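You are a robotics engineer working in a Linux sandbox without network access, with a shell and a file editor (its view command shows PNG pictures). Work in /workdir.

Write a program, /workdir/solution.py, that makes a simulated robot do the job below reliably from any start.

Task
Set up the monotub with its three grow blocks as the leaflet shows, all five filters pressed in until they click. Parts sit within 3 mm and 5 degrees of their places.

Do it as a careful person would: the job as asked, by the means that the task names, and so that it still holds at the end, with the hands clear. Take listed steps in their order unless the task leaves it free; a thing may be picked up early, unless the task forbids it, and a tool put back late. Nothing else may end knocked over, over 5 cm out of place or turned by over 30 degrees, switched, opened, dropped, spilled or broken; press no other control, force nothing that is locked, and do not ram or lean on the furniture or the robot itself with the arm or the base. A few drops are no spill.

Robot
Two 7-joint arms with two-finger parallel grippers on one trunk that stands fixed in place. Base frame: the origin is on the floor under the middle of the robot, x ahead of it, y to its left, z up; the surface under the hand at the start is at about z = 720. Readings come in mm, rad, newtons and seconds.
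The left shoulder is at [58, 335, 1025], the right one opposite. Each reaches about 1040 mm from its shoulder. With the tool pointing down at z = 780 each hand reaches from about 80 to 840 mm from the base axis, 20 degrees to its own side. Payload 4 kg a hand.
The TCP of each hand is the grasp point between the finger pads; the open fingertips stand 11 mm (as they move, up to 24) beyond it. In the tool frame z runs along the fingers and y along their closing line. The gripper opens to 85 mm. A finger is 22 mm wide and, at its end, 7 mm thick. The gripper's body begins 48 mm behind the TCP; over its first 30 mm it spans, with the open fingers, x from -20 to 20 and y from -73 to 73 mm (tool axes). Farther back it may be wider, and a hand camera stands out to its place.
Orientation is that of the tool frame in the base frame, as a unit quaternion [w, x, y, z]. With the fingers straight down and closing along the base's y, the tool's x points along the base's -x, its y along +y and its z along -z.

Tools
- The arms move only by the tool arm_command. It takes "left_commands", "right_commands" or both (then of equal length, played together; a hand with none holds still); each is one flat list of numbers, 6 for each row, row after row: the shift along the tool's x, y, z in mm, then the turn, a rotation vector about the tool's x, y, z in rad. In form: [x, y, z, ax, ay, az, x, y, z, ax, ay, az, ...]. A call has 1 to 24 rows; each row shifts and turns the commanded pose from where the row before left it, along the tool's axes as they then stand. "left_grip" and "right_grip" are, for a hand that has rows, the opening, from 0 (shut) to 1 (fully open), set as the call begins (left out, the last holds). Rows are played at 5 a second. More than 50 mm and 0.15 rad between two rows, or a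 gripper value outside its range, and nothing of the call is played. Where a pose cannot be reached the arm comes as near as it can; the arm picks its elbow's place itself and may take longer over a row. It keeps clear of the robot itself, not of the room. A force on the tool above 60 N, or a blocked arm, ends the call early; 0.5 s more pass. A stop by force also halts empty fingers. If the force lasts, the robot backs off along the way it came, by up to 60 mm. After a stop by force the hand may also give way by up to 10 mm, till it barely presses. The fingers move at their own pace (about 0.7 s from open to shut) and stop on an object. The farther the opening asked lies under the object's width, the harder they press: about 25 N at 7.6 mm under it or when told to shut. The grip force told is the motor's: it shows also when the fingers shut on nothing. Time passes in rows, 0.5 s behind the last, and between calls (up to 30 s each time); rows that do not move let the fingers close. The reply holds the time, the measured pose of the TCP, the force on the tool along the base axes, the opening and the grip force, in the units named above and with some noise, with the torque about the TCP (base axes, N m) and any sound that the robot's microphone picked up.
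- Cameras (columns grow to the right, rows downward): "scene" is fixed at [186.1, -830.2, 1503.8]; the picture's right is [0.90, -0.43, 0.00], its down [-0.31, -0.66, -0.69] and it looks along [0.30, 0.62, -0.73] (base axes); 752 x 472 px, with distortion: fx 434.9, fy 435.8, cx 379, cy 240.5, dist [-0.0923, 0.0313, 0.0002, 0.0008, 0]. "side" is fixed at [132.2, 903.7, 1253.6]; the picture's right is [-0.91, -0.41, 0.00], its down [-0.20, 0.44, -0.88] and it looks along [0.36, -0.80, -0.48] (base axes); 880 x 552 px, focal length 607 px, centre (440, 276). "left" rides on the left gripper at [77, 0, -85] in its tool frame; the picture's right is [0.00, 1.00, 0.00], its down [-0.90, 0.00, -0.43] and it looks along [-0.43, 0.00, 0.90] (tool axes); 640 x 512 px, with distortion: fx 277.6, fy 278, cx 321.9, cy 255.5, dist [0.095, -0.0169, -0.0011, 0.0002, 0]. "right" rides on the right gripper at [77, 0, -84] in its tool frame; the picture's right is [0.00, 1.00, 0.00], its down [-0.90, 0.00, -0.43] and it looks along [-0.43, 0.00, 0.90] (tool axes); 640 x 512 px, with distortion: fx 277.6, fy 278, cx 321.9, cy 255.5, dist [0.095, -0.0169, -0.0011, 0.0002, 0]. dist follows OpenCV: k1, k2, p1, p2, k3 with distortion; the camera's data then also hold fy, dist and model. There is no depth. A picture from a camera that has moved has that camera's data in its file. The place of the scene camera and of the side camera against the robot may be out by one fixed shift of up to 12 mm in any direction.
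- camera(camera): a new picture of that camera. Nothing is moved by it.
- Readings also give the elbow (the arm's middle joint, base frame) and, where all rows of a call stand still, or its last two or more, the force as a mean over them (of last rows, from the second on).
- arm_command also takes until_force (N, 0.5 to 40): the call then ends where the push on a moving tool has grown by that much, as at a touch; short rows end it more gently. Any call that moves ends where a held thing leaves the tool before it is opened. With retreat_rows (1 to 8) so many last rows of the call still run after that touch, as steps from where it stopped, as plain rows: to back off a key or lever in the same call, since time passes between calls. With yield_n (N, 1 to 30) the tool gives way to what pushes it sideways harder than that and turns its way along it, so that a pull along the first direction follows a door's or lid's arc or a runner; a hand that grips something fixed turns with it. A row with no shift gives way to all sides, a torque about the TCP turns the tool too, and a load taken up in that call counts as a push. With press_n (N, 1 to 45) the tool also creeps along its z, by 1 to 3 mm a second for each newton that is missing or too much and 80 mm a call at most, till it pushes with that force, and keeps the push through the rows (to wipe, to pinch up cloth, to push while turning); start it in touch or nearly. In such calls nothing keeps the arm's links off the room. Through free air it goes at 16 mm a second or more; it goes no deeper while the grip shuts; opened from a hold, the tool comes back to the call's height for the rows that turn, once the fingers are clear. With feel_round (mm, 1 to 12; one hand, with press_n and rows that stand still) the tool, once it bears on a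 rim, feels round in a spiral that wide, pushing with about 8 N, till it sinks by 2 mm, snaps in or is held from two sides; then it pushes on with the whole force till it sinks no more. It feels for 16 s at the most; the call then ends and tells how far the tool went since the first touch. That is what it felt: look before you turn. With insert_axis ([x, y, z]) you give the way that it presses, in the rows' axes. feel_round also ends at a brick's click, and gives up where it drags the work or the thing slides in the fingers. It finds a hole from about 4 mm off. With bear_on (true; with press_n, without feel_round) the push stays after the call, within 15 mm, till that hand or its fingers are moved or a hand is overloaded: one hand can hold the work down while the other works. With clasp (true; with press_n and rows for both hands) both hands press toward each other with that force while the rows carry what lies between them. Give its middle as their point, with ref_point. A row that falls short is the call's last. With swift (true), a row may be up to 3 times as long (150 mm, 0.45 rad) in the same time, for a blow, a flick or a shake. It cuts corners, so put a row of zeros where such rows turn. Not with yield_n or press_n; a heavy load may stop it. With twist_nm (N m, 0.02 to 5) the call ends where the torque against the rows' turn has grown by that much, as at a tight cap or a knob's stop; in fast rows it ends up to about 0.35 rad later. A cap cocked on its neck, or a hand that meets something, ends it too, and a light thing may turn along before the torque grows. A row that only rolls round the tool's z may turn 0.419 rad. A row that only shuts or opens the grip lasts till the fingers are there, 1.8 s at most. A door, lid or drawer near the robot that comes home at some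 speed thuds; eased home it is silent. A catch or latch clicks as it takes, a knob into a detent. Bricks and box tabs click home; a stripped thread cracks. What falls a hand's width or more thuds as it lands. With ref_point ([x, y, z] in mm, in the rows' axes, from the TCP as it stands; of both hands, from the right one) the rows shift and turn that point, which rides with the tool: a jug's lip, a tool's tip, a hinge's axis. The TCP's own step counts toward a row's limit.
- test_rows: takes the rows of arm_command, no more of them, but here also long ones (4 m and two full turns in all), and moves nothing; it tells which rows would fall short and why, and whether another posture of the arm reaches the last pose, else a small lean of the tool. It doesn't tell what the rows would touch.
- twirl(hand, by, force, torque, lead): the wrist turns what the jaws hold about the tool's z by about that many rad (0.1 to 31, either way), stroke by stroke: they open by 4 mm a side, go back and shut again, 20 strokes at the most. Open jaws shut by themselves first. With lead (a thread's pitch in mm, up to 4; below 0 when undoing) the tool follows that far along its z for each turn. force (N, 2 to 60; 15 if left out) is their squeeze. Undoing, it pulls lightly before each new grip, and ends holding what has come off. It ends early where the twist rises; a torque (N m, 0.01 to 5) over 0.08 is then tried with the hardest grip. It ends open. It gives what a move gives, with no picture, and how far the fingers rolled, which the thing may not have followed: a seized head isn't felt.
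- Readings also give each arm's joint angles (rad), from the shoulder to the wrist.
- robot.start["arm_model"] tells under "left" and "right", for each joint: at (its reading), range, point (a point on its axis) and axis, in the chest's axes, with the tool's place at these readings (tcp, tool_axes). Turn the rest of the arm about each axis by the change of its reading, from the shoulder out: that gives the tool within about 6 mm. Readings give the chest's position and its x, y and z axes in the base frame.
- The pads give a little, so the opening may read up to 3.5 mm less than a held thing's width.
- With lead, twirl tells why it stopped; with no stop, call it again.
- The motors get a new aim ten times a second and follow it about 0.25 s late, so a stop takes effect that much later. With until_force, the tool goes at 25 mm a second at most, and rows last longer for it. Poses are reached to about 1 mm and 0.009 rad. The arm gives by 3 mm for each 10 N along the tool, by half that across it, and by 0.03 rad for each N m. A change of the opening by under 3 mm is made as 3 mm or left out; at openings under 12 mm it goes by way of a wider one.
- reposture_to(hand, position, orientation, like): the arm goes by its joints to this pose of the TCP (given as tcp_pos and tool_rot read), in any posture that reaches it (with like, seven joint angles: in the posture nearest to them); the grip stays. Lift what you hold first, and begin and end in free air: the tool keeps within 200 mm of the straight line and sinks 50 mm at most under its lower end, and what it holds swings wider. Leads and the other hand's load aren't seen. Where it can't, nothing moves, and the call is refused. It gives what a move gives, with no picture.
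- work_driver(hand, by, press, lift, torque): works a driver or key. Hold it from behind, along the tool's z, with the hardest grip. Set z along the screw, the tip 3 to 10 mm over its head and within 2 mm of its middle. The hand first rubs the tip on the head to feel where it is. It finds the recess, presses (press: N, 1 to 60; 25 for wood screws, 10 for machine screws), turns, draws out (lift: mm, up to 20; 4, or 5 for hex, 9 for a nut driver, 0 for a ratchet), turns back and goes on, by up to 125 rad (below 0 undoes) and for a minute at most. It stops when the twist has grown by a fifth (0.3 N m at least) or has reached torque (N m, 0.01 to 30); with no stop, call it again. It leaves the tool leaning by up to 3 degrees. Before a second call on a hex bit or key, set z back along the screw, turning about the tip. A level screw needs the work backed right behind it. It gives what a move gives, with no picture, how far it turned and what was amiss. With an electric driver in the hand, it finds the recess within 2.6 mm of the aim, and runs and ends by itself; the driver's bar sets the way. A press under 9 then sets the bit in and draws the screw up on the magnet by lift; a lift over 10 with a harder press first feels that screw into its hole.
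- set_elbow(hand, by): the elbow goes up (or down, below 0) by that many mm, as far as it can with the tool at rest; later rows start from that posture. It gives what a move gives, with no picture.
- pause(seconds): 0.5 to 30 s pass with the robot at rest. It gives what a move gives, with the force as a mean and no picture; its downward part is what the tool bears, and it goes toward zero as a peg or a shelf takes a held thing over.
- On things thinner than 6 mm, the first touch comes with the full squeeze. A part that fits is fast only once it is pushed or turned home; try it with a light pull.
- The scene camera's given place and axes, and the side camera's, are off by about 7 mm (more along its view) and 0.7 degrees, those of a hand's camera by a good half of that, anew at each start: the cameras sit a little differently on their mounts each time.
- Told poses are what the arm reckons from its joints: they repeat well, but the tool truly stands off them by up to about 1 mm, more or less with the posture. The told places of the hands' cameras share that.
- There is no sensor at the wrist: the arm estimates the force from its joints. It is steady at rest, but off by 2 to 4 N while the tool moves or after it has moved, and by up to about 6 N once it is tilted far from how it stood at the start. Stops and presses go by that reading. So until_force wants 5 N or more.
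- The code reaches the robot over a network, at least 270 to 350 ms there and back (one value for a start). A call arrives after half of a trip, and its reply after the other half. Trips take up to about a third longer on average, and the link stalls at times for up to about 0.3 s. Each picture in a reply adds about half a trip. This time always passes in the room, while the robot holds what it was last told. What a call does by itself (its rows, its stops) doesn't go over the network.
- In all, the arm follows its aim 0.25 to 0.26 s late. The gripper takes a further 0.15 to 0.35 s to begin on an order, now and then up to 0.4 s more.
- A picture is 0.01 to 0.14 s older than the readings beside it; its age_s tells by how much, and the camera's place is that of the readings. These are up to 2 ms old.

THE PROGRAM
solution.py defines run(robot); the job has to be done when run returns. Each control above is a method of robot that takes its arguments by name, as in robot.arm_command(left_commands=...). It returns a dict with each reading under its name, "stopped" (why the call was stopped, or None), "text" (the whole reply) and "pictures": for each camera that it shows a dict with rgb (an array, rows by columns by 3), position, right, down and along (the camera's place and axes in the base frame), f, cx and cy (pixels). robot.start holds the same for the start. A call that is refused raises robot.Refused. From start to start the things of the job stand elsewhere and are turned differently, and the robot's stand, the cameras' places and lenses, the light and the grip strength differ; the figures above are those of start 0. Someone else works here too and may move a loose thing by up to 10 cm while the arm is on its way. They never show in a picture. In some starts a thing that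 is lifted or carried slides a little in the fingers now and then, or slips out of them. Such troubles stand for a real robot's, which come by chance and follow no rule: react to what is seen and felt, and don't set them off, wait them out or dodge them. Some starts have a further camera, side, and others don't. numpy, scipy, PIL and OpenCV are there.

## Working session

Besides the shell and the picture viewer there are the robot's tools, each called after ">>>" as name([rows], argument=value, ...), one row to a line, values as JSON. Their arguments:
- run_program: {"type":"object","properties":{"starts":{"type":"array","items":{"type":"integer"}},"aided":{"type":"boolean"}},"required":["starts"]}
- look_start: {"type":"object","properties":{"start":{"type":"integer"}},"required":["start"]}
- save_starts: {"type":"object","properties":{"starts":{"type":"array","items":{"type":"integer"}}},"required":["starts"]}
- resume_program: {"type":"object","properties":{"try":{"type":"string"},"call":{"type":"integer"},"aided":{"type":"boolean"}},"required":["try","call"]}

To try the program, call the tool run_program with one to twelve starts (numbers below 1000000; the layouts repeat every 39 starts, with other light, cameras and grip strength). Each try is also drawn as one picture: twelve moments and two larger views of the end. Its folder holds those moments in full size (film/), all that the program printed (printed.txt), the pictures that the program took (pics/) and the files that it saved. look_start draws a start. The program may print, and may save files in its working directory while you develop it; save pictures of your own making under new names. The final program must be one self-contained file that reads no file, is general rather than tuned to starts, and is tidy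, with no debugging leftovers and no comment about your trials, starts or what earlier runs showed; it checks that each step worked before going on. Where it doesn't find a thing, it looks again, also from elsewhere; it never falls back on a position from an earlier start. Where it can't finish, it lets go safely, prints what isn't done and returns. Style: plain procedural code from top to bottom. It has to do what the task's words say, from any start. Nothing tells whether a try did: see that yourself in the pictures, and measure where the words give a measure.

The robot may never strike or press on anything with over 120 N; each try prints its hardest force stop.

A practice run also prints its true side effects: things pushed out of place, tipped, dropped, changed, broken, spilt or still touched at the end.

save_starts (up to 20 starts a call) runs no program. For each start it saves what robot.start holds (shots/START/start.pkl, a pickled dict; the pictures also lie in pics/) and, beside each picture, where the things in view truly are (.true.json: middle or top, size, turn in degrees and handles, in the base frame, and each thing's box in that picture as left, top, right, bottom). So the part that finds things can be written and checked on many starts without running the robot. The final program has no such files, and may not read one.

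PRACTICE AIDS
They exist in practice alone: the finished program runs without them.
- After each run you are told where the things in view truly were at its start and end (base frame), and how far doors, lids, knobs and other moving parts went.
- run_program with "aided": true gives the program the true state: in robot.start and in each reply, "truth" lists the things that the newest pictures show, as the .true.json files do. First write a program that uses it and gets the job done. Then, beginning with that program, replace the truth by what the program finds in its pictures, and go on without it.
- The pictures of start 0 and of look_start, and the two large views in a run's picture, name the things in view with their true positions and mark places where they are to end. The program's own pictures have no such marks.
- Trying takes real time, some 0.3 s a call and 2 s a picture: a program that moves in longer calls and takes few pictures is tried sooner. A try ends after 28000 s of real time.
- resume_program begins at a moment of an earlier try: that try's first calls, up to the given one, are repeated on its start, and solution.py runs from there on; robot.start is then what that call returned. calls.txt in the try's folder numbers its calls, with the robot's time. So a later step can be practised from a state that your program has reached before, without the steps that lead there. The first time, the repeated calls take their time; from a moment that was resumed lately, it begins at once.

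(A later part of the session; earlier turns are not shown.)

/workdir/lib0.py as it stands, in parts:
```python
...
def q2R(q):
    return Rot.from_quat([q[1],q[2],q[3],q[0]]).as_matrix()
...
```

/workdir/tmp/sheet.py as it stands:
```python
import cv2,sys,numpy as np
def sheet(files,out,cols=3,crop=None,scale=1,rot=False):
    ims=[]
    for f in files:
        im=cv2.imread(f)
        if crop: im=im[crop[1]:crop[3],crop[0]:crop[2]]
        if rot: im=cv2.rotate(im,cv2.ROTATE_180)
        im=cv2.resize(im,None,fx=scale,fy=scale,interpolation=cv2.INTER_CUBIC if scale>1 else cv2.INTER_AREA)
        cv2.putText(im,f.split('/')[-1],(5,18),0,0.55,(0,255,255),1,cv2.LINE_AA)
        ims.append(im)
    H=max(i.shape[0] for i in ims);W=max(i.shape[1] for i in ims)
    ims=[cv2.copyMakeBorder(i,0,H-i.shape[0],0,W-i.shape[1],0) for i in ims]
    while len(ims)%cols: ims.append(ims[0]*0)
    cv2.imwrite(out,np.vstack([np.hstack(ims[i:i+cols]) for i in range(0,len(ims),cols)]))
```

View /workdir/tmp/a.png

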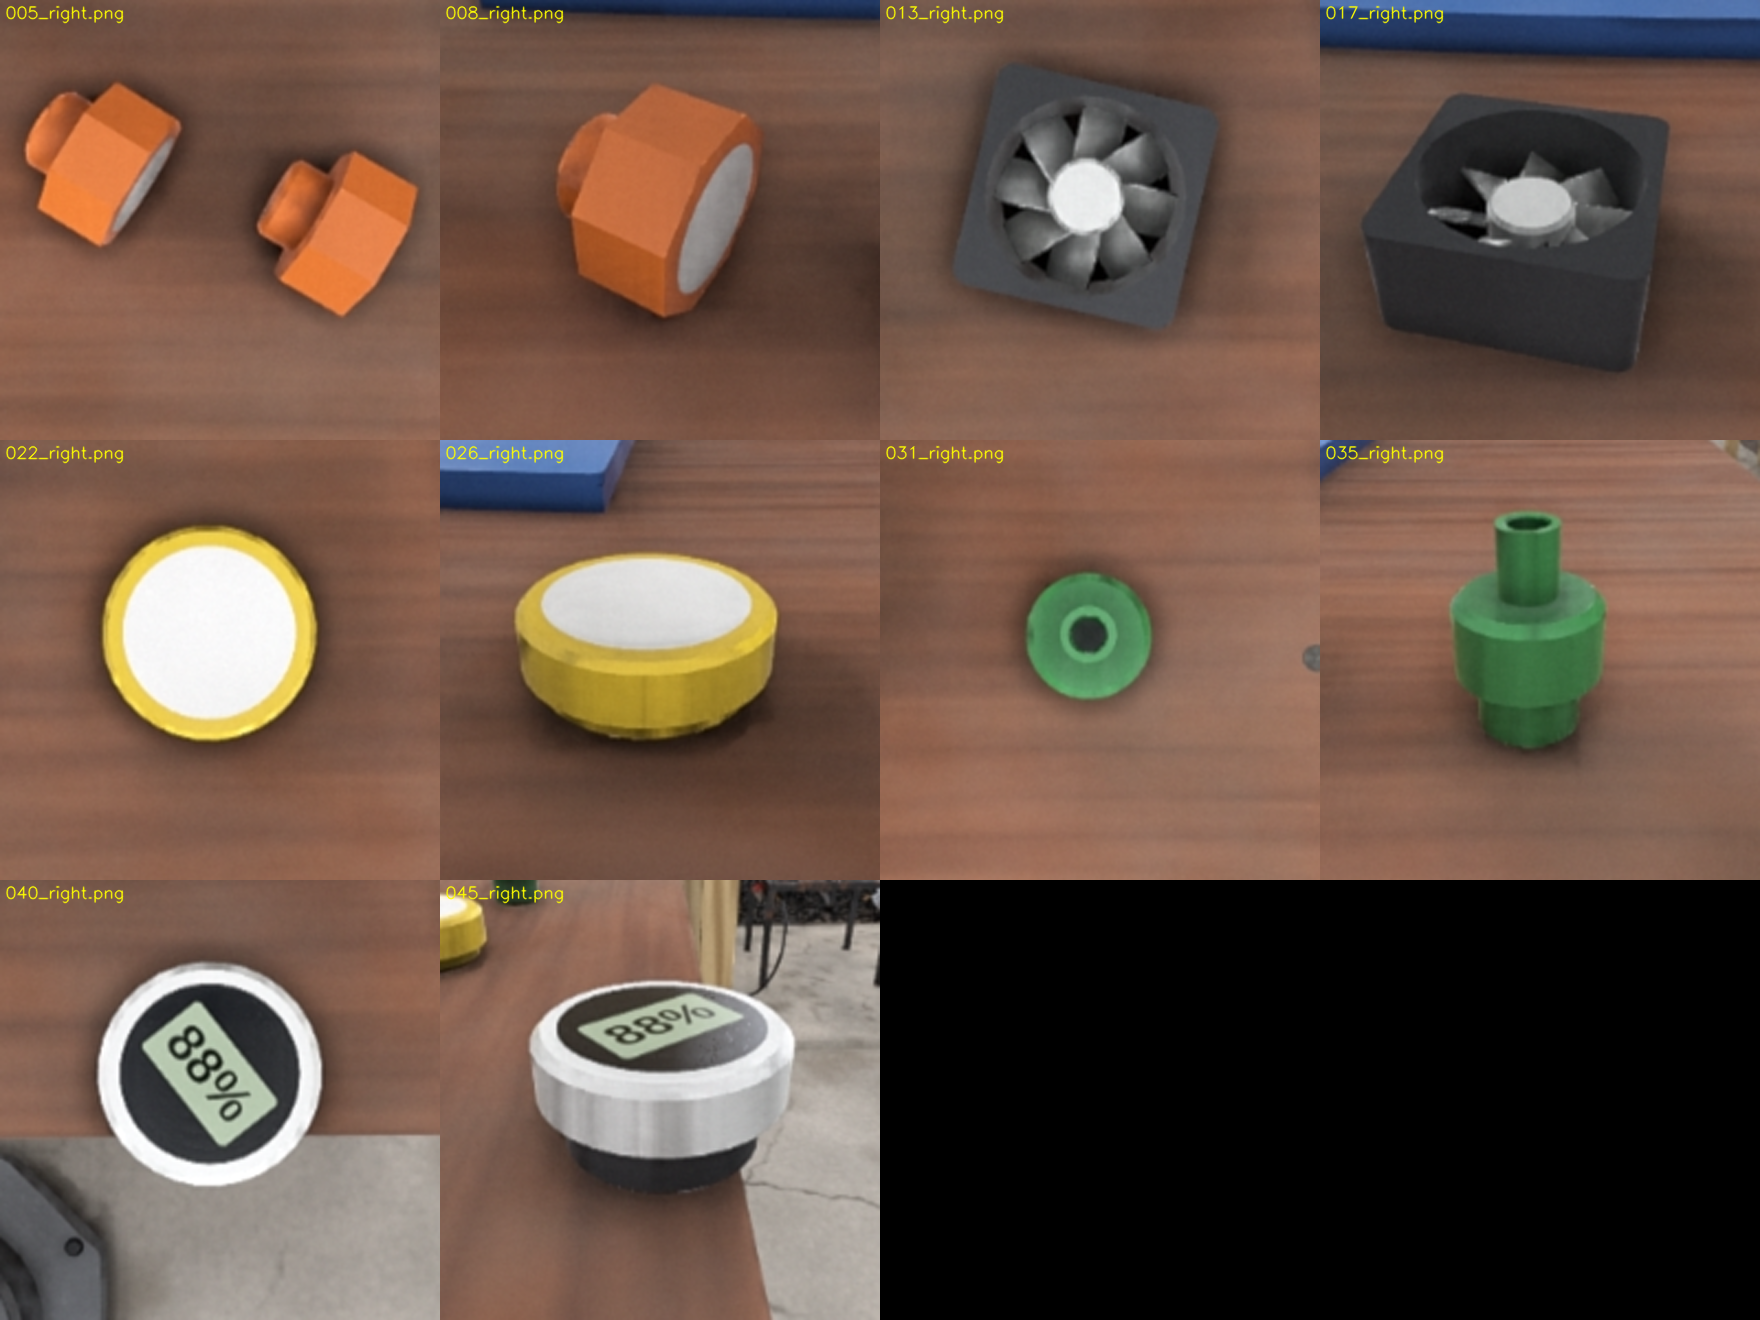

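View /workdir/tmp/b.png

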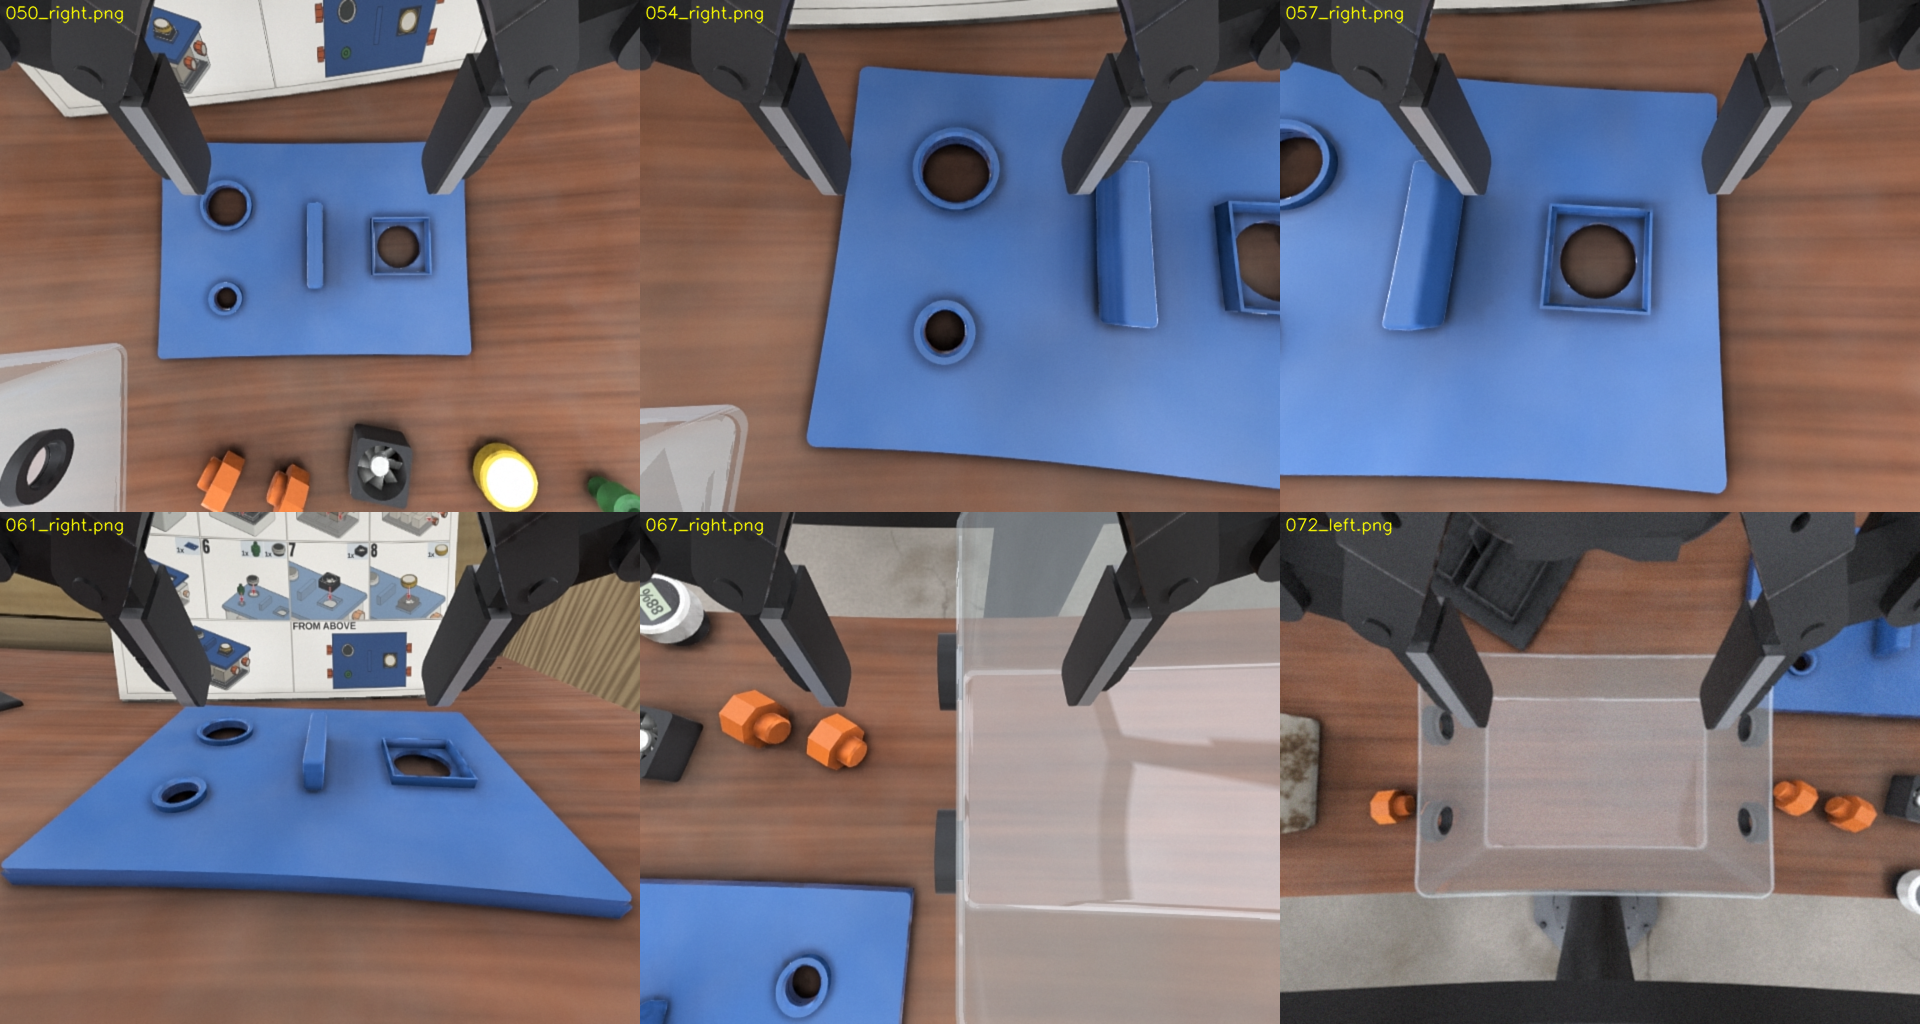

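View /workdir/tmp/c.png

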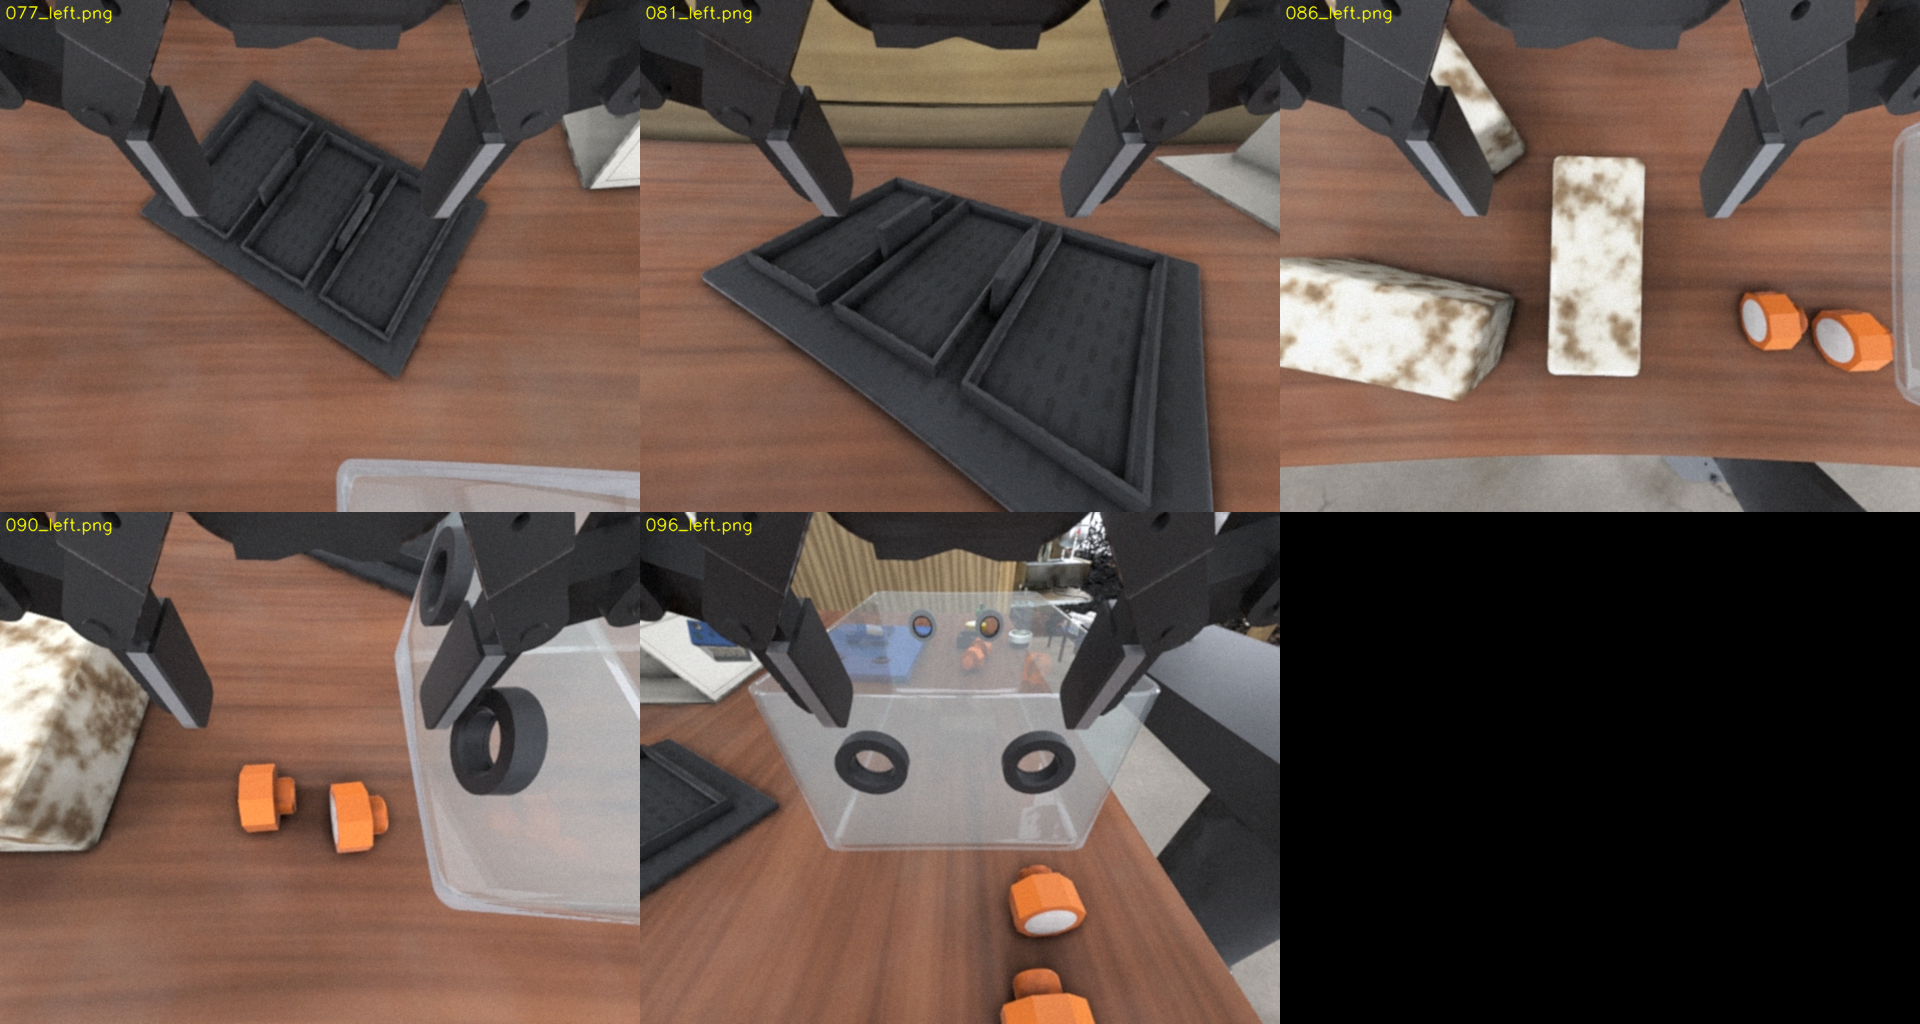

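```bash
cd /workdir; cat > tmp/mount.py <<'E'
import pickle,numpy as np,cv2
from lib0 import *
np.set_printoptions(precision=3,suppress=True,linewidth=200)
for s in range(0,39,3):
    st=pickle.load(open(f'shots/{s}/start.pkl','rb'))
    for h in ('left','right'):
        p=st['pictures'][h]; R=q2R(st[h+'_tool_rot']); t=np.array(st[h+'_tcp_pos'])
        print(s,h[0],R.T@(p['position']-t),R.T@p['along'],R.T@p['right'],p['f'],p.get('fy'),p['cx'],p['cy'],p.get('dist'),p.get('model'),p['rgb'].shape[:2])
E
PYTHONPATH=. python3 tmp/mount.py; python3 -c "
import sys,glob; sys.path.insert(0,'tmp')
from sheet import sheet
sheet([f'shots/{s}/pics/000_{h}.png' for s in range(2,39,4) for h in ('left','right')],'tmp/a.png',5,None,0.58,True)
"
```

```text
Traceback (most recent call last):
  File "/workdir/tmp/mount.py", line 1, in <module>
    import pickle,numpy as np,cv2
ModuleNotFoundError: No module named 'cv2'
```

View /workdir/tmp/a.png

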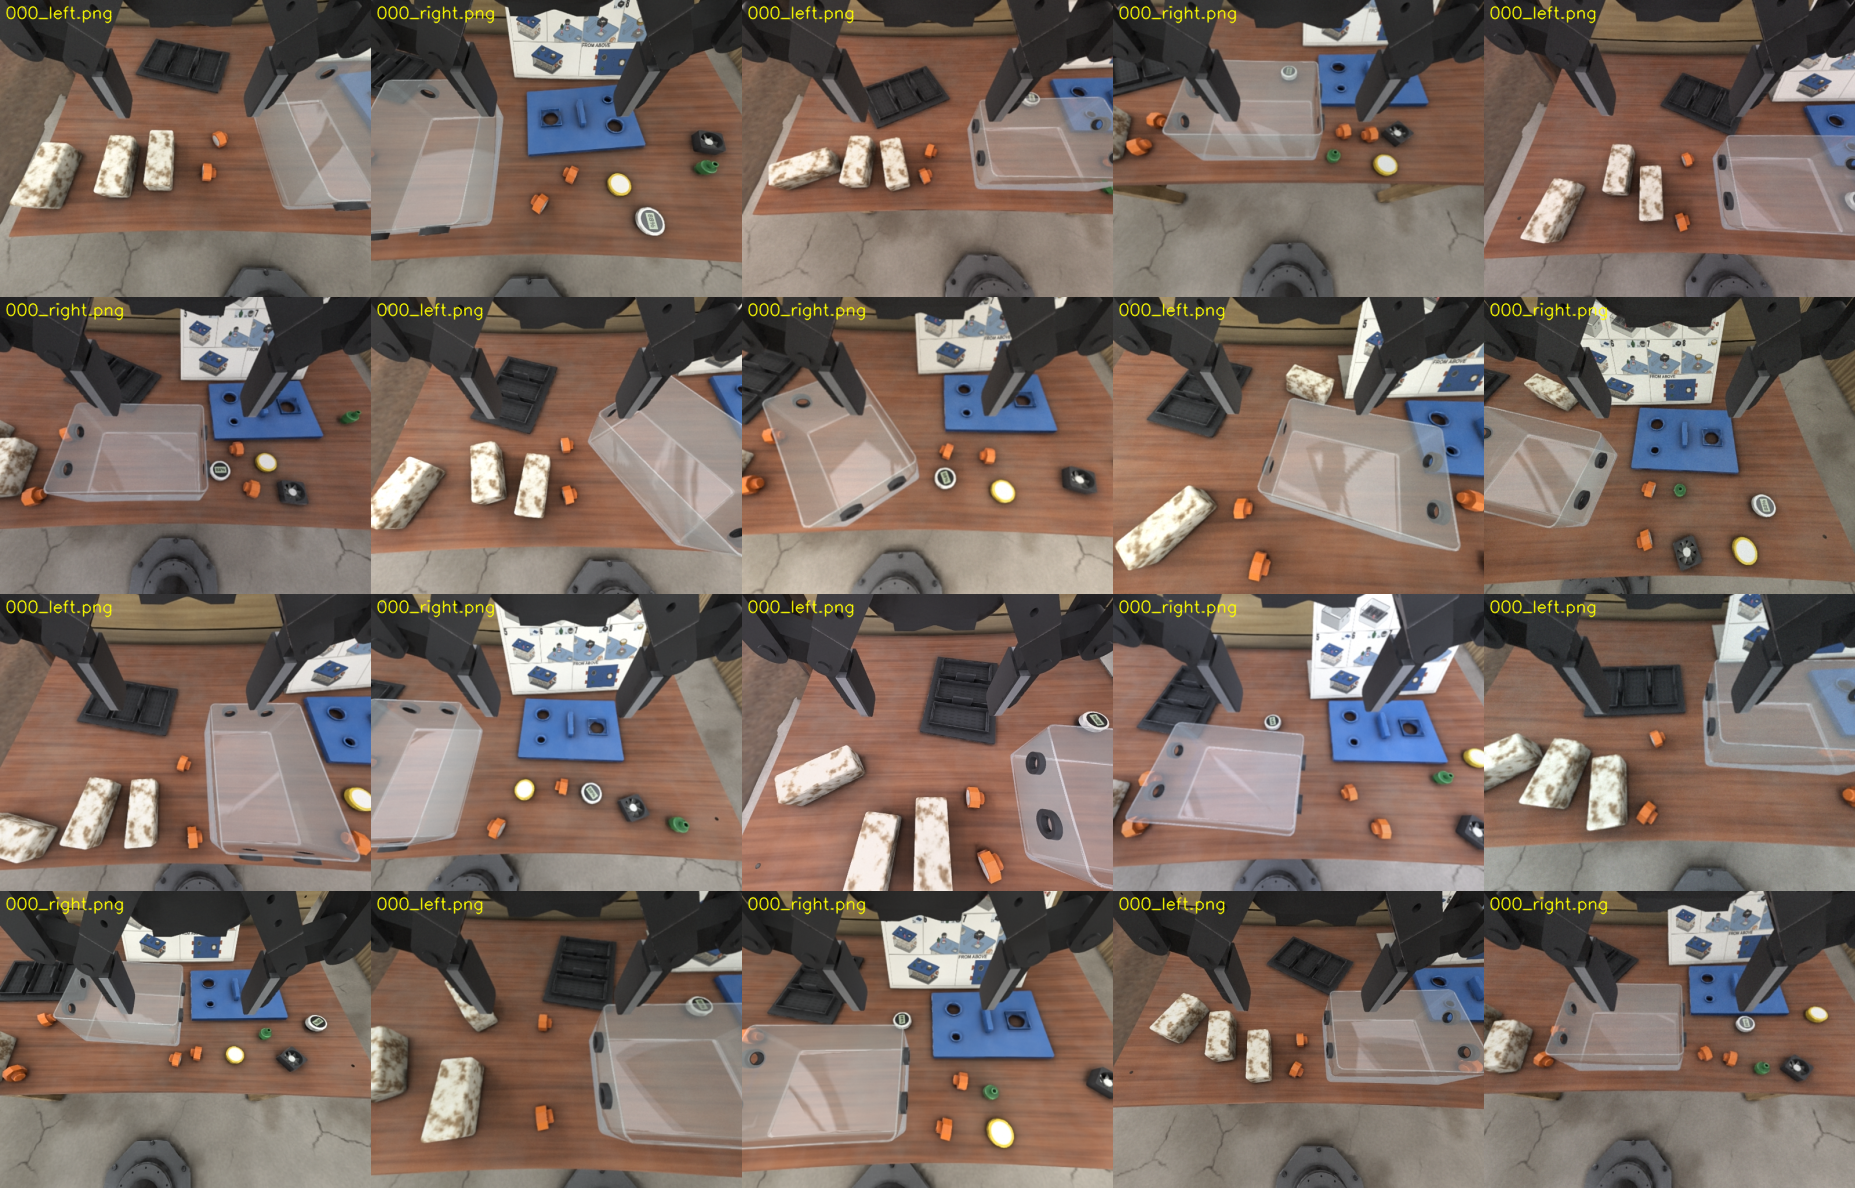

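```bash
cd /workdir; echo $PYTHONPATH; cp tmp/mount.py m_.py; python3 m_.py | cut -c1-190; rm m_.py; python3 -c "import numba" ; which gcc cc g++; python3 -c "import matplotlib; print('mpl')"
```

```text
0 l [ 77.602  -0.945 -84.7  ] [-0.431  0.001  0.903] [-0.001  1.    -0.001] 277.6 278.0 321.9 255.5 [ 0.095 -0.017 -0.001  0.     0.   ] radial (512, 640)
0 r [ 76.6    -0.147 -85.   ] [-0.432  0.001  0.902] [-0.001  1.    -0.001] 277.6 278.0 321.9 255.5 [ 0.095 -0.017 -0.001  0.     0.   ] radial (512, 640)
3 l [ 76.7  -1.  -84.6] [-0.43   0.001  0.903] [ 0.001  1.    -0.001] 277.6 278.0 321.9 255.5 [ 0.095 -0.017 -0.001  0.     0.   ] radial (512, 640)
3 r [ 76.431   0.447 -84.853] [-0.429  0.001  0.903] [ 0.002  1.    -0.   ] 277.6 278.0 321.9 255.5 [ 0.095 -0.017 -0.001  0.     0.   ] radial (512, 640)
6 l [ 75.93    0.252 -84.652] [-0.43  -0.001  0.903] [-0.001  1.     0.001] 277.6 278.0 321.9 255.5 [ 0.095 -0.017 -0.001  0.     0.   ] radial (512, 640)
6 r [ 77.    0.4 -84.9] [-0.431 -0.001  0.903] [-0.001  1.     0.001] 277.6 278.0 321.9 255.5 [ 0.095 -0.017 -0.001  0.     0.   ] radial (512, 640)
9 l [ 77.3  -0.9 -84.6] [-0.43   0.     0.903] [0.002 1.    0.001] 277.6 278.0 321.9 255.5 [ 0.095 -0.017 -0.001  0.     0.   ] radial (512, 640)
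9 r [ 76.201  -0.248 -84.9  ] [-0.43   0.001  0.903] [-0.     1.    -0.001] 277.6 278.0 321.9 255.5 [ 0.095 -0.017 -0.001  0.     0.   ] radial (512, 640)
12 l [ 76.502  -0.847 -84.6  ] [-0.431 -0.     0.903] [-0.  1.  0.] 277.6 278.0 321.9 255.5 [ 0.095 -0.017 -0.001  0.     0.   ] radial (512, 640)
12 r [ 76.5   0.4 -84.9] [-0.431  0.001  0.902] [ 0.     1.    -0.001] 277.6 278.0 321.9 255.5 [ 0.095 -0.017 -0.001  0.     0.   ] radial (512, 640)
15 l [ 77.5  -0.8 -84.8] [-0.429  0.002  0.903] [ 0.001  1.    -0.001] 277.6 278.0 321.9 255.5 [ 0.095 -0.017 -0.001  0.     0.   ] radial (512, 640)
15 r [ 76.33    0.17  -85.153] [-0.429 -0.     0.903] [-0.001  1.    -0.   ] 277.6 278.0 321.9 255.5 [ 0.095 -0.017 -0.001  0.     0.   ] radial (512, 640)
18 l [ 76.9   0.9 -84.4] [-0.43  -0.001  0.903] [0.002 1.    0.002] 277.6 278.0 321.9 255.5 [ 0.095 -0.017 -0.001  0.     0.   ] radial (512, 640)
18 r [ 76.93    0.154 -84.754] [-0.429  0.     0.903] [0.001 1.    0.   ] 277.6 278.0 321.9 255.5 [ 0.095 -0.017 -0.001  0.     0.   ] radial (512, 640)
21 l [ 77.8     0.056 -84.8  ] [-0.431  0.     0.902] [-0.001  1.    -0.001] 277.6 278.0 321.9 255.5 [ 0.095 -0.017 -0.001  0.     0.   ] radial (512, 640)
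21 r [ 76.7  -0.5 -85. ] [-0.431  0.001  0.902] [-0.     1.    -0.001] 277.6 278.0 321.9 255.5 [ 0.095 -0.017 -0.001  0.     0.   ] radial (512, 640)
24 l [ 77.2  -0.8 -84.8] [-0.43  -0.001  0.903] [0.001 1.    0.002] 277.6 278.0 321.9 255.5 [ 0.095 -0.017 -0.001  0.     0.   ] radial (512, 640)
24 r [ 76.5    -0.153 -84.9  ] [-0.431  0.     0.902] [0.003 1.    0.001] 277.6 278.0 321.9 255.5 [ 0.095 -0.017 -0.001  0.     0.   ] radial (512, 640)
27 l [ 76.8    -0.738 -84.498] [-0.431  0.001  0.903] [ 0.001  1.    -0.001] 277.6 278.0 321.9 255.5 [ 0.095 -0.017 -0.001  0.     0.   ] radial (512, 640)
27 r [ 76.43    0.153 -84.853] [-0.429  0.     0.903] [-0.  1. -0.] 277.6 278.0 321.9 255.5 [ 0.095 -0.017 -0.001  0.     0.   ] radial (512, 640)
30 l [ 76.031  -0.5   -84.552] [-0.428 -0.001  0.904] [-0.     1.     0.001] 277.6 278.0 321.9 255.5 [ 0.095 -0.017 -0.001  0.     0.   ] radial (512, 640)
30 r [ 76.699   0.553 -85.   ] [-0.429 -0.001  0.903] [-0.001  1.     0.   ] 277.6 278.0 321.9 255.5 [ 0.095 -0.017 -0.001  0.     0.   ] radial (512, 640)
33 l [ 76.7  -0.8 -84.4] [-0.431 -0.001  0.902] [-0.001  1.     0.001] 277.6 278.0 321.9 255.5 [ 0.095 -0.017 -0.001  0.     0.   ] radial (512, 640)
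33 r [ 76.37   -0.07  -84.847] [-0.431 -0.001  0.902] [-0.002  1.    -0.   ] 277.6 278.0 321.9 255.5 [ 0.095 -0.017 -0.001  0.     0.   ] radial (512, 640)
36 l [ 76.9   1.1 -84.8] [-0.43   0.     0.903] [ 0.001  1.    -0.   ] 277.6 278.0 321.9 255.5 [ 0.095 -0.017 -0.001  0.     0.   ] radial (512, 640)
36 r [ 77.1    -0.108 -85.3  ] [-0.43   0.001  0.903] [ 0.002  1.    -0.   ] 277.6 278.0 321.9 255.5 [ 0.095 -0.017 -0.001  0.     0.   ] radial (512, 640)Traceback (most recent call last):
  File "<string>", line 1, in <module>
    import numba
ModuleNotFoundError: No module named 'numba'
which: no gcc in (/usr/local/sbin:/usr/local/bin:/usr/sbin:/usr/bin:/sbin:/bin)
which: no cc in (/usr/local/sbin:/usr/local/bin:/usr/sbin:/usr/bin:/sbin:/bin)
which: no g++ in (/usr/local/sbin:/usr/local/bin:/usr/sbin:/usr/bin:/sbin:/bin)
Traceback (most recent call last):
  File "<string>", line 1, in <module>
    import matplotlib; print('mpl')
    ^^^^^^^^^^^^^^^^^
ModuleNotFoundError: No module named 'matplotlib'
```

```bash
cd /workdir; df -h . | tail -1; cat > devlog.py <<'E'


# ---- development logging (not part of the final program) ----
_run = run
def run(robot):
    import pickle, traceback, time
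    log = []
    def strip(r):
        d = {k: v for k, v in r.items() if k != 'pictures'}
        d['pictures'] = {c: {a: b for a, b in p.items() if a != 'rgb'} for c, p in r.get('pictures', {}).items()}
        return d
    class W:
        Refused = robot.Refused
        start = robot.start
        def __getattr__(self, name):
            f = getattr(robot, name)
            def g(**kw):
                try:
                    r = f(**kw)
                except robot.Refused as e:
                    log.append((name, kw, {'refused': str(e), 'pictures': {}}))
                    raise
                log.append((name, kw, strip(r)))
                if r.get('truth'): globals()['TRUTH'] = r['truth']
                globals()['NCALL'] = len(log) - 1
                return r
            return g
    log.append(('start', {}, strip(robot.start)))
    globals()['TRUTH'] = robot.start.get('truth')
    globals()['NCALL'] = 0
    try:
        _run(W())
    except Exception:
        print(traceback.format_exc())
    finally:
        print('cpu', round(time.process_time(), 1), 'calls', len(log) - 1)
        pickle.dump(log, open('log.pkl', 'wb'))
E
cat > lib0.py <<'E'
import numpy as np, cv2, pickle
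from scipy.spatial.transform import Rotation as Rot
np.set_printoptions(precision=3,suppress=True,linewidth=200)
def q2R(q):
    return Rot.from_quat([q[1],q[2],q[3],q[0]]).as_matrix()
DOWN=np.diag([-1.,1,-1])
def Rz(a): return Rot.from_euler('z',a,degrees=True).as_matrix()
def Ry(a): return Rot.from_euler('y',a,degrees=True).as_matrix()
def Rx(a): return Rot.from_euler('x',a,degrees=True).as_matrix()
def ori(o):  # yaw, pitch (camera raised), roll
    return Rz(o[0])@Ry(o[1])@Rx(o[2])@DOWN
S={}
def init(robot):
    S['r']=robot; S['last']=robot.start
    for h in ('left','right'):
        p,R=pose(h); e=Rot.from_matrix(R@DOWN.T).as_euler('ZYX',degrees=True)
        if h=='left' and e[0]<-30: e[0]+=360
        if h=='right' and e[0]>30: e[0]-=360
        S[h]=[p,R,e]
def pose(h):
    l=S['last']; return np.array(l[h+'_tcp_pos'],float), q2R(l[h+'_tool_rot'])
def rows_for(h,ways,step=45,turn=0.14):
    p0,R0,o0=S[h]; rows=[]
    for p1,o1 in ways:
        p1=np.array(p1,float); o1=np.array(o1,float)
        n=max(1,int(np.ceil(max(np.linalg.norm(p1-p0)/step,np.radians(np.linalg.norm(o1-o0))*1.03/turn))))
        for i in range(1,n+1):
            R=ori(o0+(o1-o0)*i/n)
            rows.append(list(R0.T@(p1-p0)/n)+list(Rot.from_matrix(R0.T@R).as_rotvec()))
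            R0=R
        p0,o0=p1,o1
    return rows,[p0,R0,o0]
def go(h,*ways,step=45,turn=0.14,grip=None,still=0,quiet=False,**kw):
    rows,end=rows_for(h,ways,step,turn)
    rows+=[[0]*6]*still
    if grip is not None: kw[h+'_grip']=grip
    for i in range(0,len(rows),24):
        r=S['r'].arm_command(**{h+'_commands':[float(v) for row in rows[i:i+24] for v in row]},**kw)
        S['last']=r
        if r['stopped']:
            print('STOP',r['stopped']); break
    p1,R1=pose(h)
    if not quiet:
        extra=[l for l in r['text'].split('\n') if l.split(':')[0] not in ('t','chest position','chest axes') and not l.startswith(('left_','right_','left j','right j'))]
        print(h[0],'to',np.round(end[0],1),end[2],'err',np.round(p1-end[0],1),np.round(Rot.from_matrix(R1@end[1].T).as_rotvec(),3),'F',r[h+'_contact_force'],'w',r[h+'_grip_width'],r[h+'_grip_force'],'t',r['t'],extra or '')
    S[h]=end if not r['stopped'] else [p1,R1,end[2]]
    return r
def by(h,d,**kw):
    return go(h,(S[h][0]+d,S[h][2]),**kw)
def grip(h,g,**kw):
    return by(h,np.zeros(3),grip=g,**kw)
def cam(h):
    return S['r'].camera(camera=h)
def pause(s):
    r=S['r'].pause(seconds=s); S['last']=r; return r
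def eye(target,dist,o):
    R=ori(o)
    return np.array(target)-dist*(R@np.array([-.43,0,.9026]))-R@np.array([77,0,-85.]),o
def truth(name,r=None):
    T=(r or S['r'].start)['truth']
    return [t for t in T if t['name']==name]
E
cat > tmp/e3.py <<'E'
def run(robot):
    init(robot)
    def shot(h,*ways,**kw):
        go(h,*ways,**kw); pause(0.5); p,R=pose(h); print('   after pause',p-S[h][0]); r=cam(h); c=r['pictures'][h]
        print('   cam in tool',R.T@(c['position']-p), R.T@c['along'])
    h='right'
    P=np.array([560,-340,900.])
    for y in (0,-90,-180,-270):
        shot(h,(P,(y,0,0)))
    shot(h,(P+[0,100,-60],(-180,25,0)))
    shot(h,(P+[100,-100,-60],(-180,25,0)),grip=0.0)
    shot(h,(P+[-100,-100,-60],(-180,-10,0)),grip=0.5)
    shot(h,(P+[-100,50,-60],(-90,-10,0)),grip=0.25)
    shot(h,([450,-230,850],(-270,-10,0)),grip=1)
    shot(h,([450,0,950],(-270,-10,0)),([450,0,950],(-180,10,0)))
    shot(h,([450,0,890],(-90,0,0)))
    rows,_=rows_for(h,[([900,-100,950],(-90,0,0))],step=300)
    print(robot.test_rows(right_commands=[float(v) for r in rows for v in r]))
    rows,_=rows_for(h,[([500,-300,950],(60,0,0))],step=300,turn=0.5)
    print(robot.test_rows(right_commands=[float(v) for r in rows for v in r])['text'])
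    go(h,([450,-100,950],(-90,0,0)),([450,-450,1000],(-180,0,0)))
    h='left'
    P=np.array([600,300,900.])
    for y in (0,90,180,270):
        shot(h,(P,(y,0,0)))
    shot(h,([700,162,830],(238,25,0)),grip=0)
    shot(h,([740,130,830],(148,25,0)),grip=0.5)
    shot(h,([740,130,900],(148,0,0)),([450,0,950],(180,10,0)),grip=1)
    shot(h,([450,0,890],(90,0,0)))
    shot(h,([450,200,950],(180,0,0)),([450,230,830],(270,-20,0)))
E
cat lib0.py tmp/e3.py devlog.py > solution.py
```

```text
/dev/vda        252G  1.7G   80G   3% /
```

>>> run_program(starts=[0])

```text
start 0: the program ran to its end; ended at 106 s after 63 calls; force stops 0; side effects: none; picture: runs/005_start0/film.png
truly, at the start (base frame, mm): monotub middle [450.0, 0.0, 785.0], turned -90.0 degrees; drain grid middle [756.0, 162.0, 740.0], turned 58.0 degrees; grow block middle [412.0, 497.0, 750.0], turned 166.0 degrees; grow block middle [574.0, 477.0, 750.0], turned -55.0 degrees; grow block middle [448.0, 364.0, 750.0], turned -91.0 degrees; monotub lid middle [629.0, -335.0, 740.0], turned -94.0 degrees; humidity gauge middle [316.0, -377.0, 733.0], turned -142.0 degrees; mist nozzle middle [386.0, -586.0, 742.0], turned -163.0 degrees; air fan middle [421.0, -381.0, 732.0], turned 77.0 degrees; vent filter middle [410.0, 236.0, 738.0], turned -24.0 degrees; vent filter middle [398.0, 183.0, 738.0], turned -22.0 degrees; vent filter middle [408.0, -294.0, 738.0], turned -58.0 degrees; vent filter middle [425.0, -234.0, 738.0], turned -60.0 degrees; fan filter middle [405.0, -496.0, 729.0], turned 117.0 degrees
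truly, at the end (base frame, mm): monotub middle [391.0, 12.0, 785.0], turned -92.0 degrees; drain grid middle [756.0, 162.0, 740.0], turned 58.0 degrees; grow block middle [412.0, 497.0, 750.0], turned 166.0 degrees; grow block middle [574.0, 477.0, 750.0], turned -55.0 degrees; grow block middle [448.0, 364.0, 750.0], turned -91.0 degrees; monotub lid middle [629.0, -335.0, 740.0], turned -94.0 degrees; humidity gauge middle [316.0, -377.0, 733.0], turned -142.0 degrees; mist nozzle middle [386.0, -586.0, 742.0], turned -163.0 degrees; air fan middle [421.0, -381.0, 732.0], turned 77.0 degrees; vent filter middle [410.0, 236.0, 738.0], turned -24.0 degrees; vent filter middle [398.0, 183.0, 738.0], turned -22.0 degrees; vent filter middle [408.0, -294.0, 738.0], turned -58.0 degrees; vent filter middle [425.0, -234.0, 738.0], turned -60.0 degrees; fan filter middle [405.0, -496.0, 729.0], turned 117.0 degrees
 0.903]
{'stopped': None, 'text': 'right hand would fall short: row 2 (row 2: joint 4 at its end (1 is at the shoulder); short by 195.0 mm and 0.0 rad; no clear posture reaches the last pose from here)', 'right hand would fall short': 'row 2 (row 2: joint 4 at its end (1 is at the shoulder); short by 195.0 mm and 0.0 rad; no clear posture reaches the last pose from here)', 'pictures': {}}
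every row is in reach
r to [ 450. -450. 1000.] [-180.    0.    0.] err [ 0.5 -0.3  0.5] [ 0.     0.    -0.002] F [1.2, 2.6, 0.4] w 84.8 0.0 t 58.9 
l to [600. 300. 900.] [0. 0. 0.] err [ 0.3 -0.7 -0.1] [-0.002  0.004  0.002] F [-1.2, 0.0, 0.5] w 85.1 0.1 t 60.7 
   after pause [-0.2 -0.4 -0.2]
   cam in tool [ 77.502  -0.745 -84.8  ] [-0.431  0.001  0.903]
l to [600. 300. 900.] [90.  0.  0.] err [-0.5 -0.2 -0.4] [-0.001  0.001 -0.003] F [-2.4, -0.1, 0.8] w 85.1 0.0 t 65.7 
   after pause [-0.6  0.  -0.5]
   cam in tool [ 77.62    0.82  -84.789] [-0.431  0.     0.902]
l to [600. 300. 900.] [180.   0.   0.] err [-0.3  0.  -0.4] [-0.004  0.002 -0.002] F [-2.3, -0.9, 1.0] w 85.1 0.0 t 70.7 
   after pause [-0.3 -0.2 -0.5]
   cam in tool [ 76.135   0.782 -84.849] [-0.43  -0.001  0.903]
l to [600. 300. 900.] [270.   0.   0.] err [-0.1 -0.2 -0.5] [-0.001  0.004  0.001] F [-1.3, 0.0, 0.3] w 85.1 0.1 t 75.8 
   after pause [-0.1  0.   0. ]
   cam in tool [ 76.28   -0.72  -84.607] [-0.43   0.     0.903]
l to [700. 162. 830.] [238.  25.   0.] err [-0.9 -0.3 -0.5] [ 0.002 -0.001  0.002] F [-1.3, -0.7, 2.5] w 0.0 20.4 t 80.2 
   after pause [-0.8 -0.2 -0.3]
   cam in tool [ 75.963  -0.372 -84.98 ] [-0.43   0.001  0.903]
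l to [740. 130. 830.] [148.  25.   0.] err [-0.7 -0.2 -0.2] [ 0.002 -0.001 -0.002] F [-1.4, 1.0, 1.1] w 42.8 0.1 t 85.2 
   after pause [-0.6  0.1 -0.5]
   cam in tool [ 76.446   0.883 -84.824] [-0.43  -0.001  0.903]
l to [450.   0. 950.] [180.  10.   0.] err [-0.8  0.1  0.5] [-0.004 -0.004 -0.   ] F [0.0, 0.1, 0.9] w 85.1 0.0 t 91.4 
   after pause [-0.4  0.3  0.2]
   cam in tool [ 76.536   0.545 -84.691] [-0.43  -0.001  0.903]
l to [450.   0. 890.] [90.  0.  0.] err [-0.4 -0.  -0.2] [ 0.004  0.001 -0.003] F [-0.5, 0.0, 0.2] w 85.1 0.1 t 96.4 
   after pause [-0.4 -0.1 -0.1]
   cam in tool [ 77.541   0.72  -84.729] [-0.43  -0.001  0.903]
l to [450. 230. 830.] [270. -20.   0.] err [-0.2  0.  -0.1] [ 0.001  0.001 -0.   ] F [-4.3, -0.5, -0.2] w 85.1 0.0 t 103.8 
   after pause [0.  0.1 0. ]
   cam in tool [ 75.791  -0.879 -84.492] [-0.43   0.001  0.903]
cpu 1.2 calls 63
```

```bash
cd /workdir; head -36 runs/005_start0/printed.txt | cut -c1-200; ls runs/005_start0; python3 -c "
import sys,glob; sys.path.insert(0,'tmp')
from sheet import sheet
f=[x for x in sorted(glob.glob('runs/005_start0/pics/*.png')) if '/000_' not in x]
sheet(f,'tmp/a.png',5,None,0.58,True)
"
```

```text
r to [ 560. -340.  900.] [0. 0. 0.] err [ 0.  -0.3 -0.3] [0.004 0.    0.002] F [2.1, 1.9, 0.3] w 85.1 0.2 t 1.8 
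   after pause [-0.2  0.  -0.1]
   cam in tool [ 76.13   -0.148 -85.252] [-0.43   0.001  0.903]
r to [ 560. -340.  900.] [-90.   0.   0.] err [0.1 0.7 0.5] [ 0.    -0.003 -0.003] F [1.3, 1.8, 0.6] w 85.1 0.1 t 6.8 
   after pause [0.  0.2 0.2]
   cam in tool [ 76.679   0.537 -84.608] [-0.429  0.     0.903]
r to [ 560. -340.  900.] [-180.    0.    0.] err [ 0.2 -0.4  0.7] [ 0.002 -0.004 -0.   ] F [1.4, -1.2, 1.2] w 85.1 0.0 t 11.8 
   after pause [ 0.2 -0.2  0.6]
   cam in tool [ 77.34    0.039 -84.891] [-0.43  -0.002  0.903]
r to [ 560. -340.  900.] [-270.    0.    0.] err [0.2 0.1 0. ] [ 0.001  0.001 -0.   ] F [2.3, 0.7, 0.0] w 85.1 0.1 t 16.9 
   after pause [0.2 0.1 0. ]
   cam in tool [ 77.081  -0.362 -84.91 ] [-0.432  0.     0.902]
r to [ 560. -240.  840.] [-180.   25.    0.] err [1.  0.2 0.7] [ 0.     0.001 -0.002] F [1.0, 2.5, 0.0] w 85.1 0.1 t 22.0 
   after pause [0.6 0.2 0.5]
   cam in tool [ 77.064   0.184 -84.671] [-0.428 -0.002  0.904]
r to [ 660. -440.  840.] [-180.   25.    0.] err [ 0.2  0.4 -0.6] [0.005 0.003 0.003] F [3.6, 2.1, -0.3] w 0.0 20.2 t 25.6 
   after pause [ 0.  -0.1 -0.2]
   cam in tool [ 77.399   0.187 -84.536] [-0.429 -0.001  0.903]
r to [ 460. -440.  840.] [-180.  -10.    0.] err [1.  0.7 0.2] [ 0.002 -0.002 -0.   ] F [1.9, 0.7, 2.0] w 42.3 0.1 t 29.1 
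   after pause [0.6 0.4 0.2]
   cam in tool [ 77.281   0.444 -85.069] [-0.43  -0.001  0.903]
r to [ 460. -290.  840.] [-90. -10.   0.] err [ 0.5  0.5 -0.5] [ 0.003 -0.001  0.002] F [2.6, 0.7, -1.1] w 21.3 0.1 t 34.1 
   after pause [ 0.4  0.5 -0.6]
   cam in tool [ 76.559   0.518 -84.822] [-0.43   0.     0.903]
r to [ 450. -230.  850.] [-270.  -10.    0.] err [ 0.7 -0.1  0.3] [ 0.001  0.001 -0.007] F [0.7, 1.7, 0.0] w 84.8 0.0 t 41.5 
   after pause [ 0.6 -0.1  0.1]
   cam in tool [ 76.77   -0.328 -84.75 ] [-0.431 -0.002  0.902]
r to [450.   0. 950.] [-180.   10.    0.] err [ 1.  -0.   0.5] [ 0.     0.    -0.002] F [0.8, 1.0, 0.1] w 84.8 0.0 t 47.6 
   after pause [0.9 0.2 0.4]
   cam in tool [ 77.242  -0.039 -84.668] [-0.43  -0.     0.903]
r to [450.   0. 890.] [-90.   0.   0.] err [1.1 0.6 0.1] [0.004 0.001 0.003] F [1.6, 1.5, 0.2] w 84.8 0.2 t 52.6 
   after pause [0.7 0.7 0. ]
   cam in tool [ 76.66    0.58  -84.776] [-0.43   0.001  0.903]
{'stopped': None, 'text': 'right hand would fall short: row 2 (row 2: joint 4 at its end (1 is at the shoulder); short by 195.0 mm and 0.0 rad; no clear posture reaches the last pose from here)', 'rig
every row is in reach
r to [ 450. -450. 1000.] [-180.    0.    0.] err [ 0.5 -0.3  0.5] [ 0.     0.    -0.002] F [1.2, 2.6, 0.4] w 84.8 0.0 t 58.9 
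calls.txt
film
film.png
log.pkl
pics
printed.txt
solution.py
```

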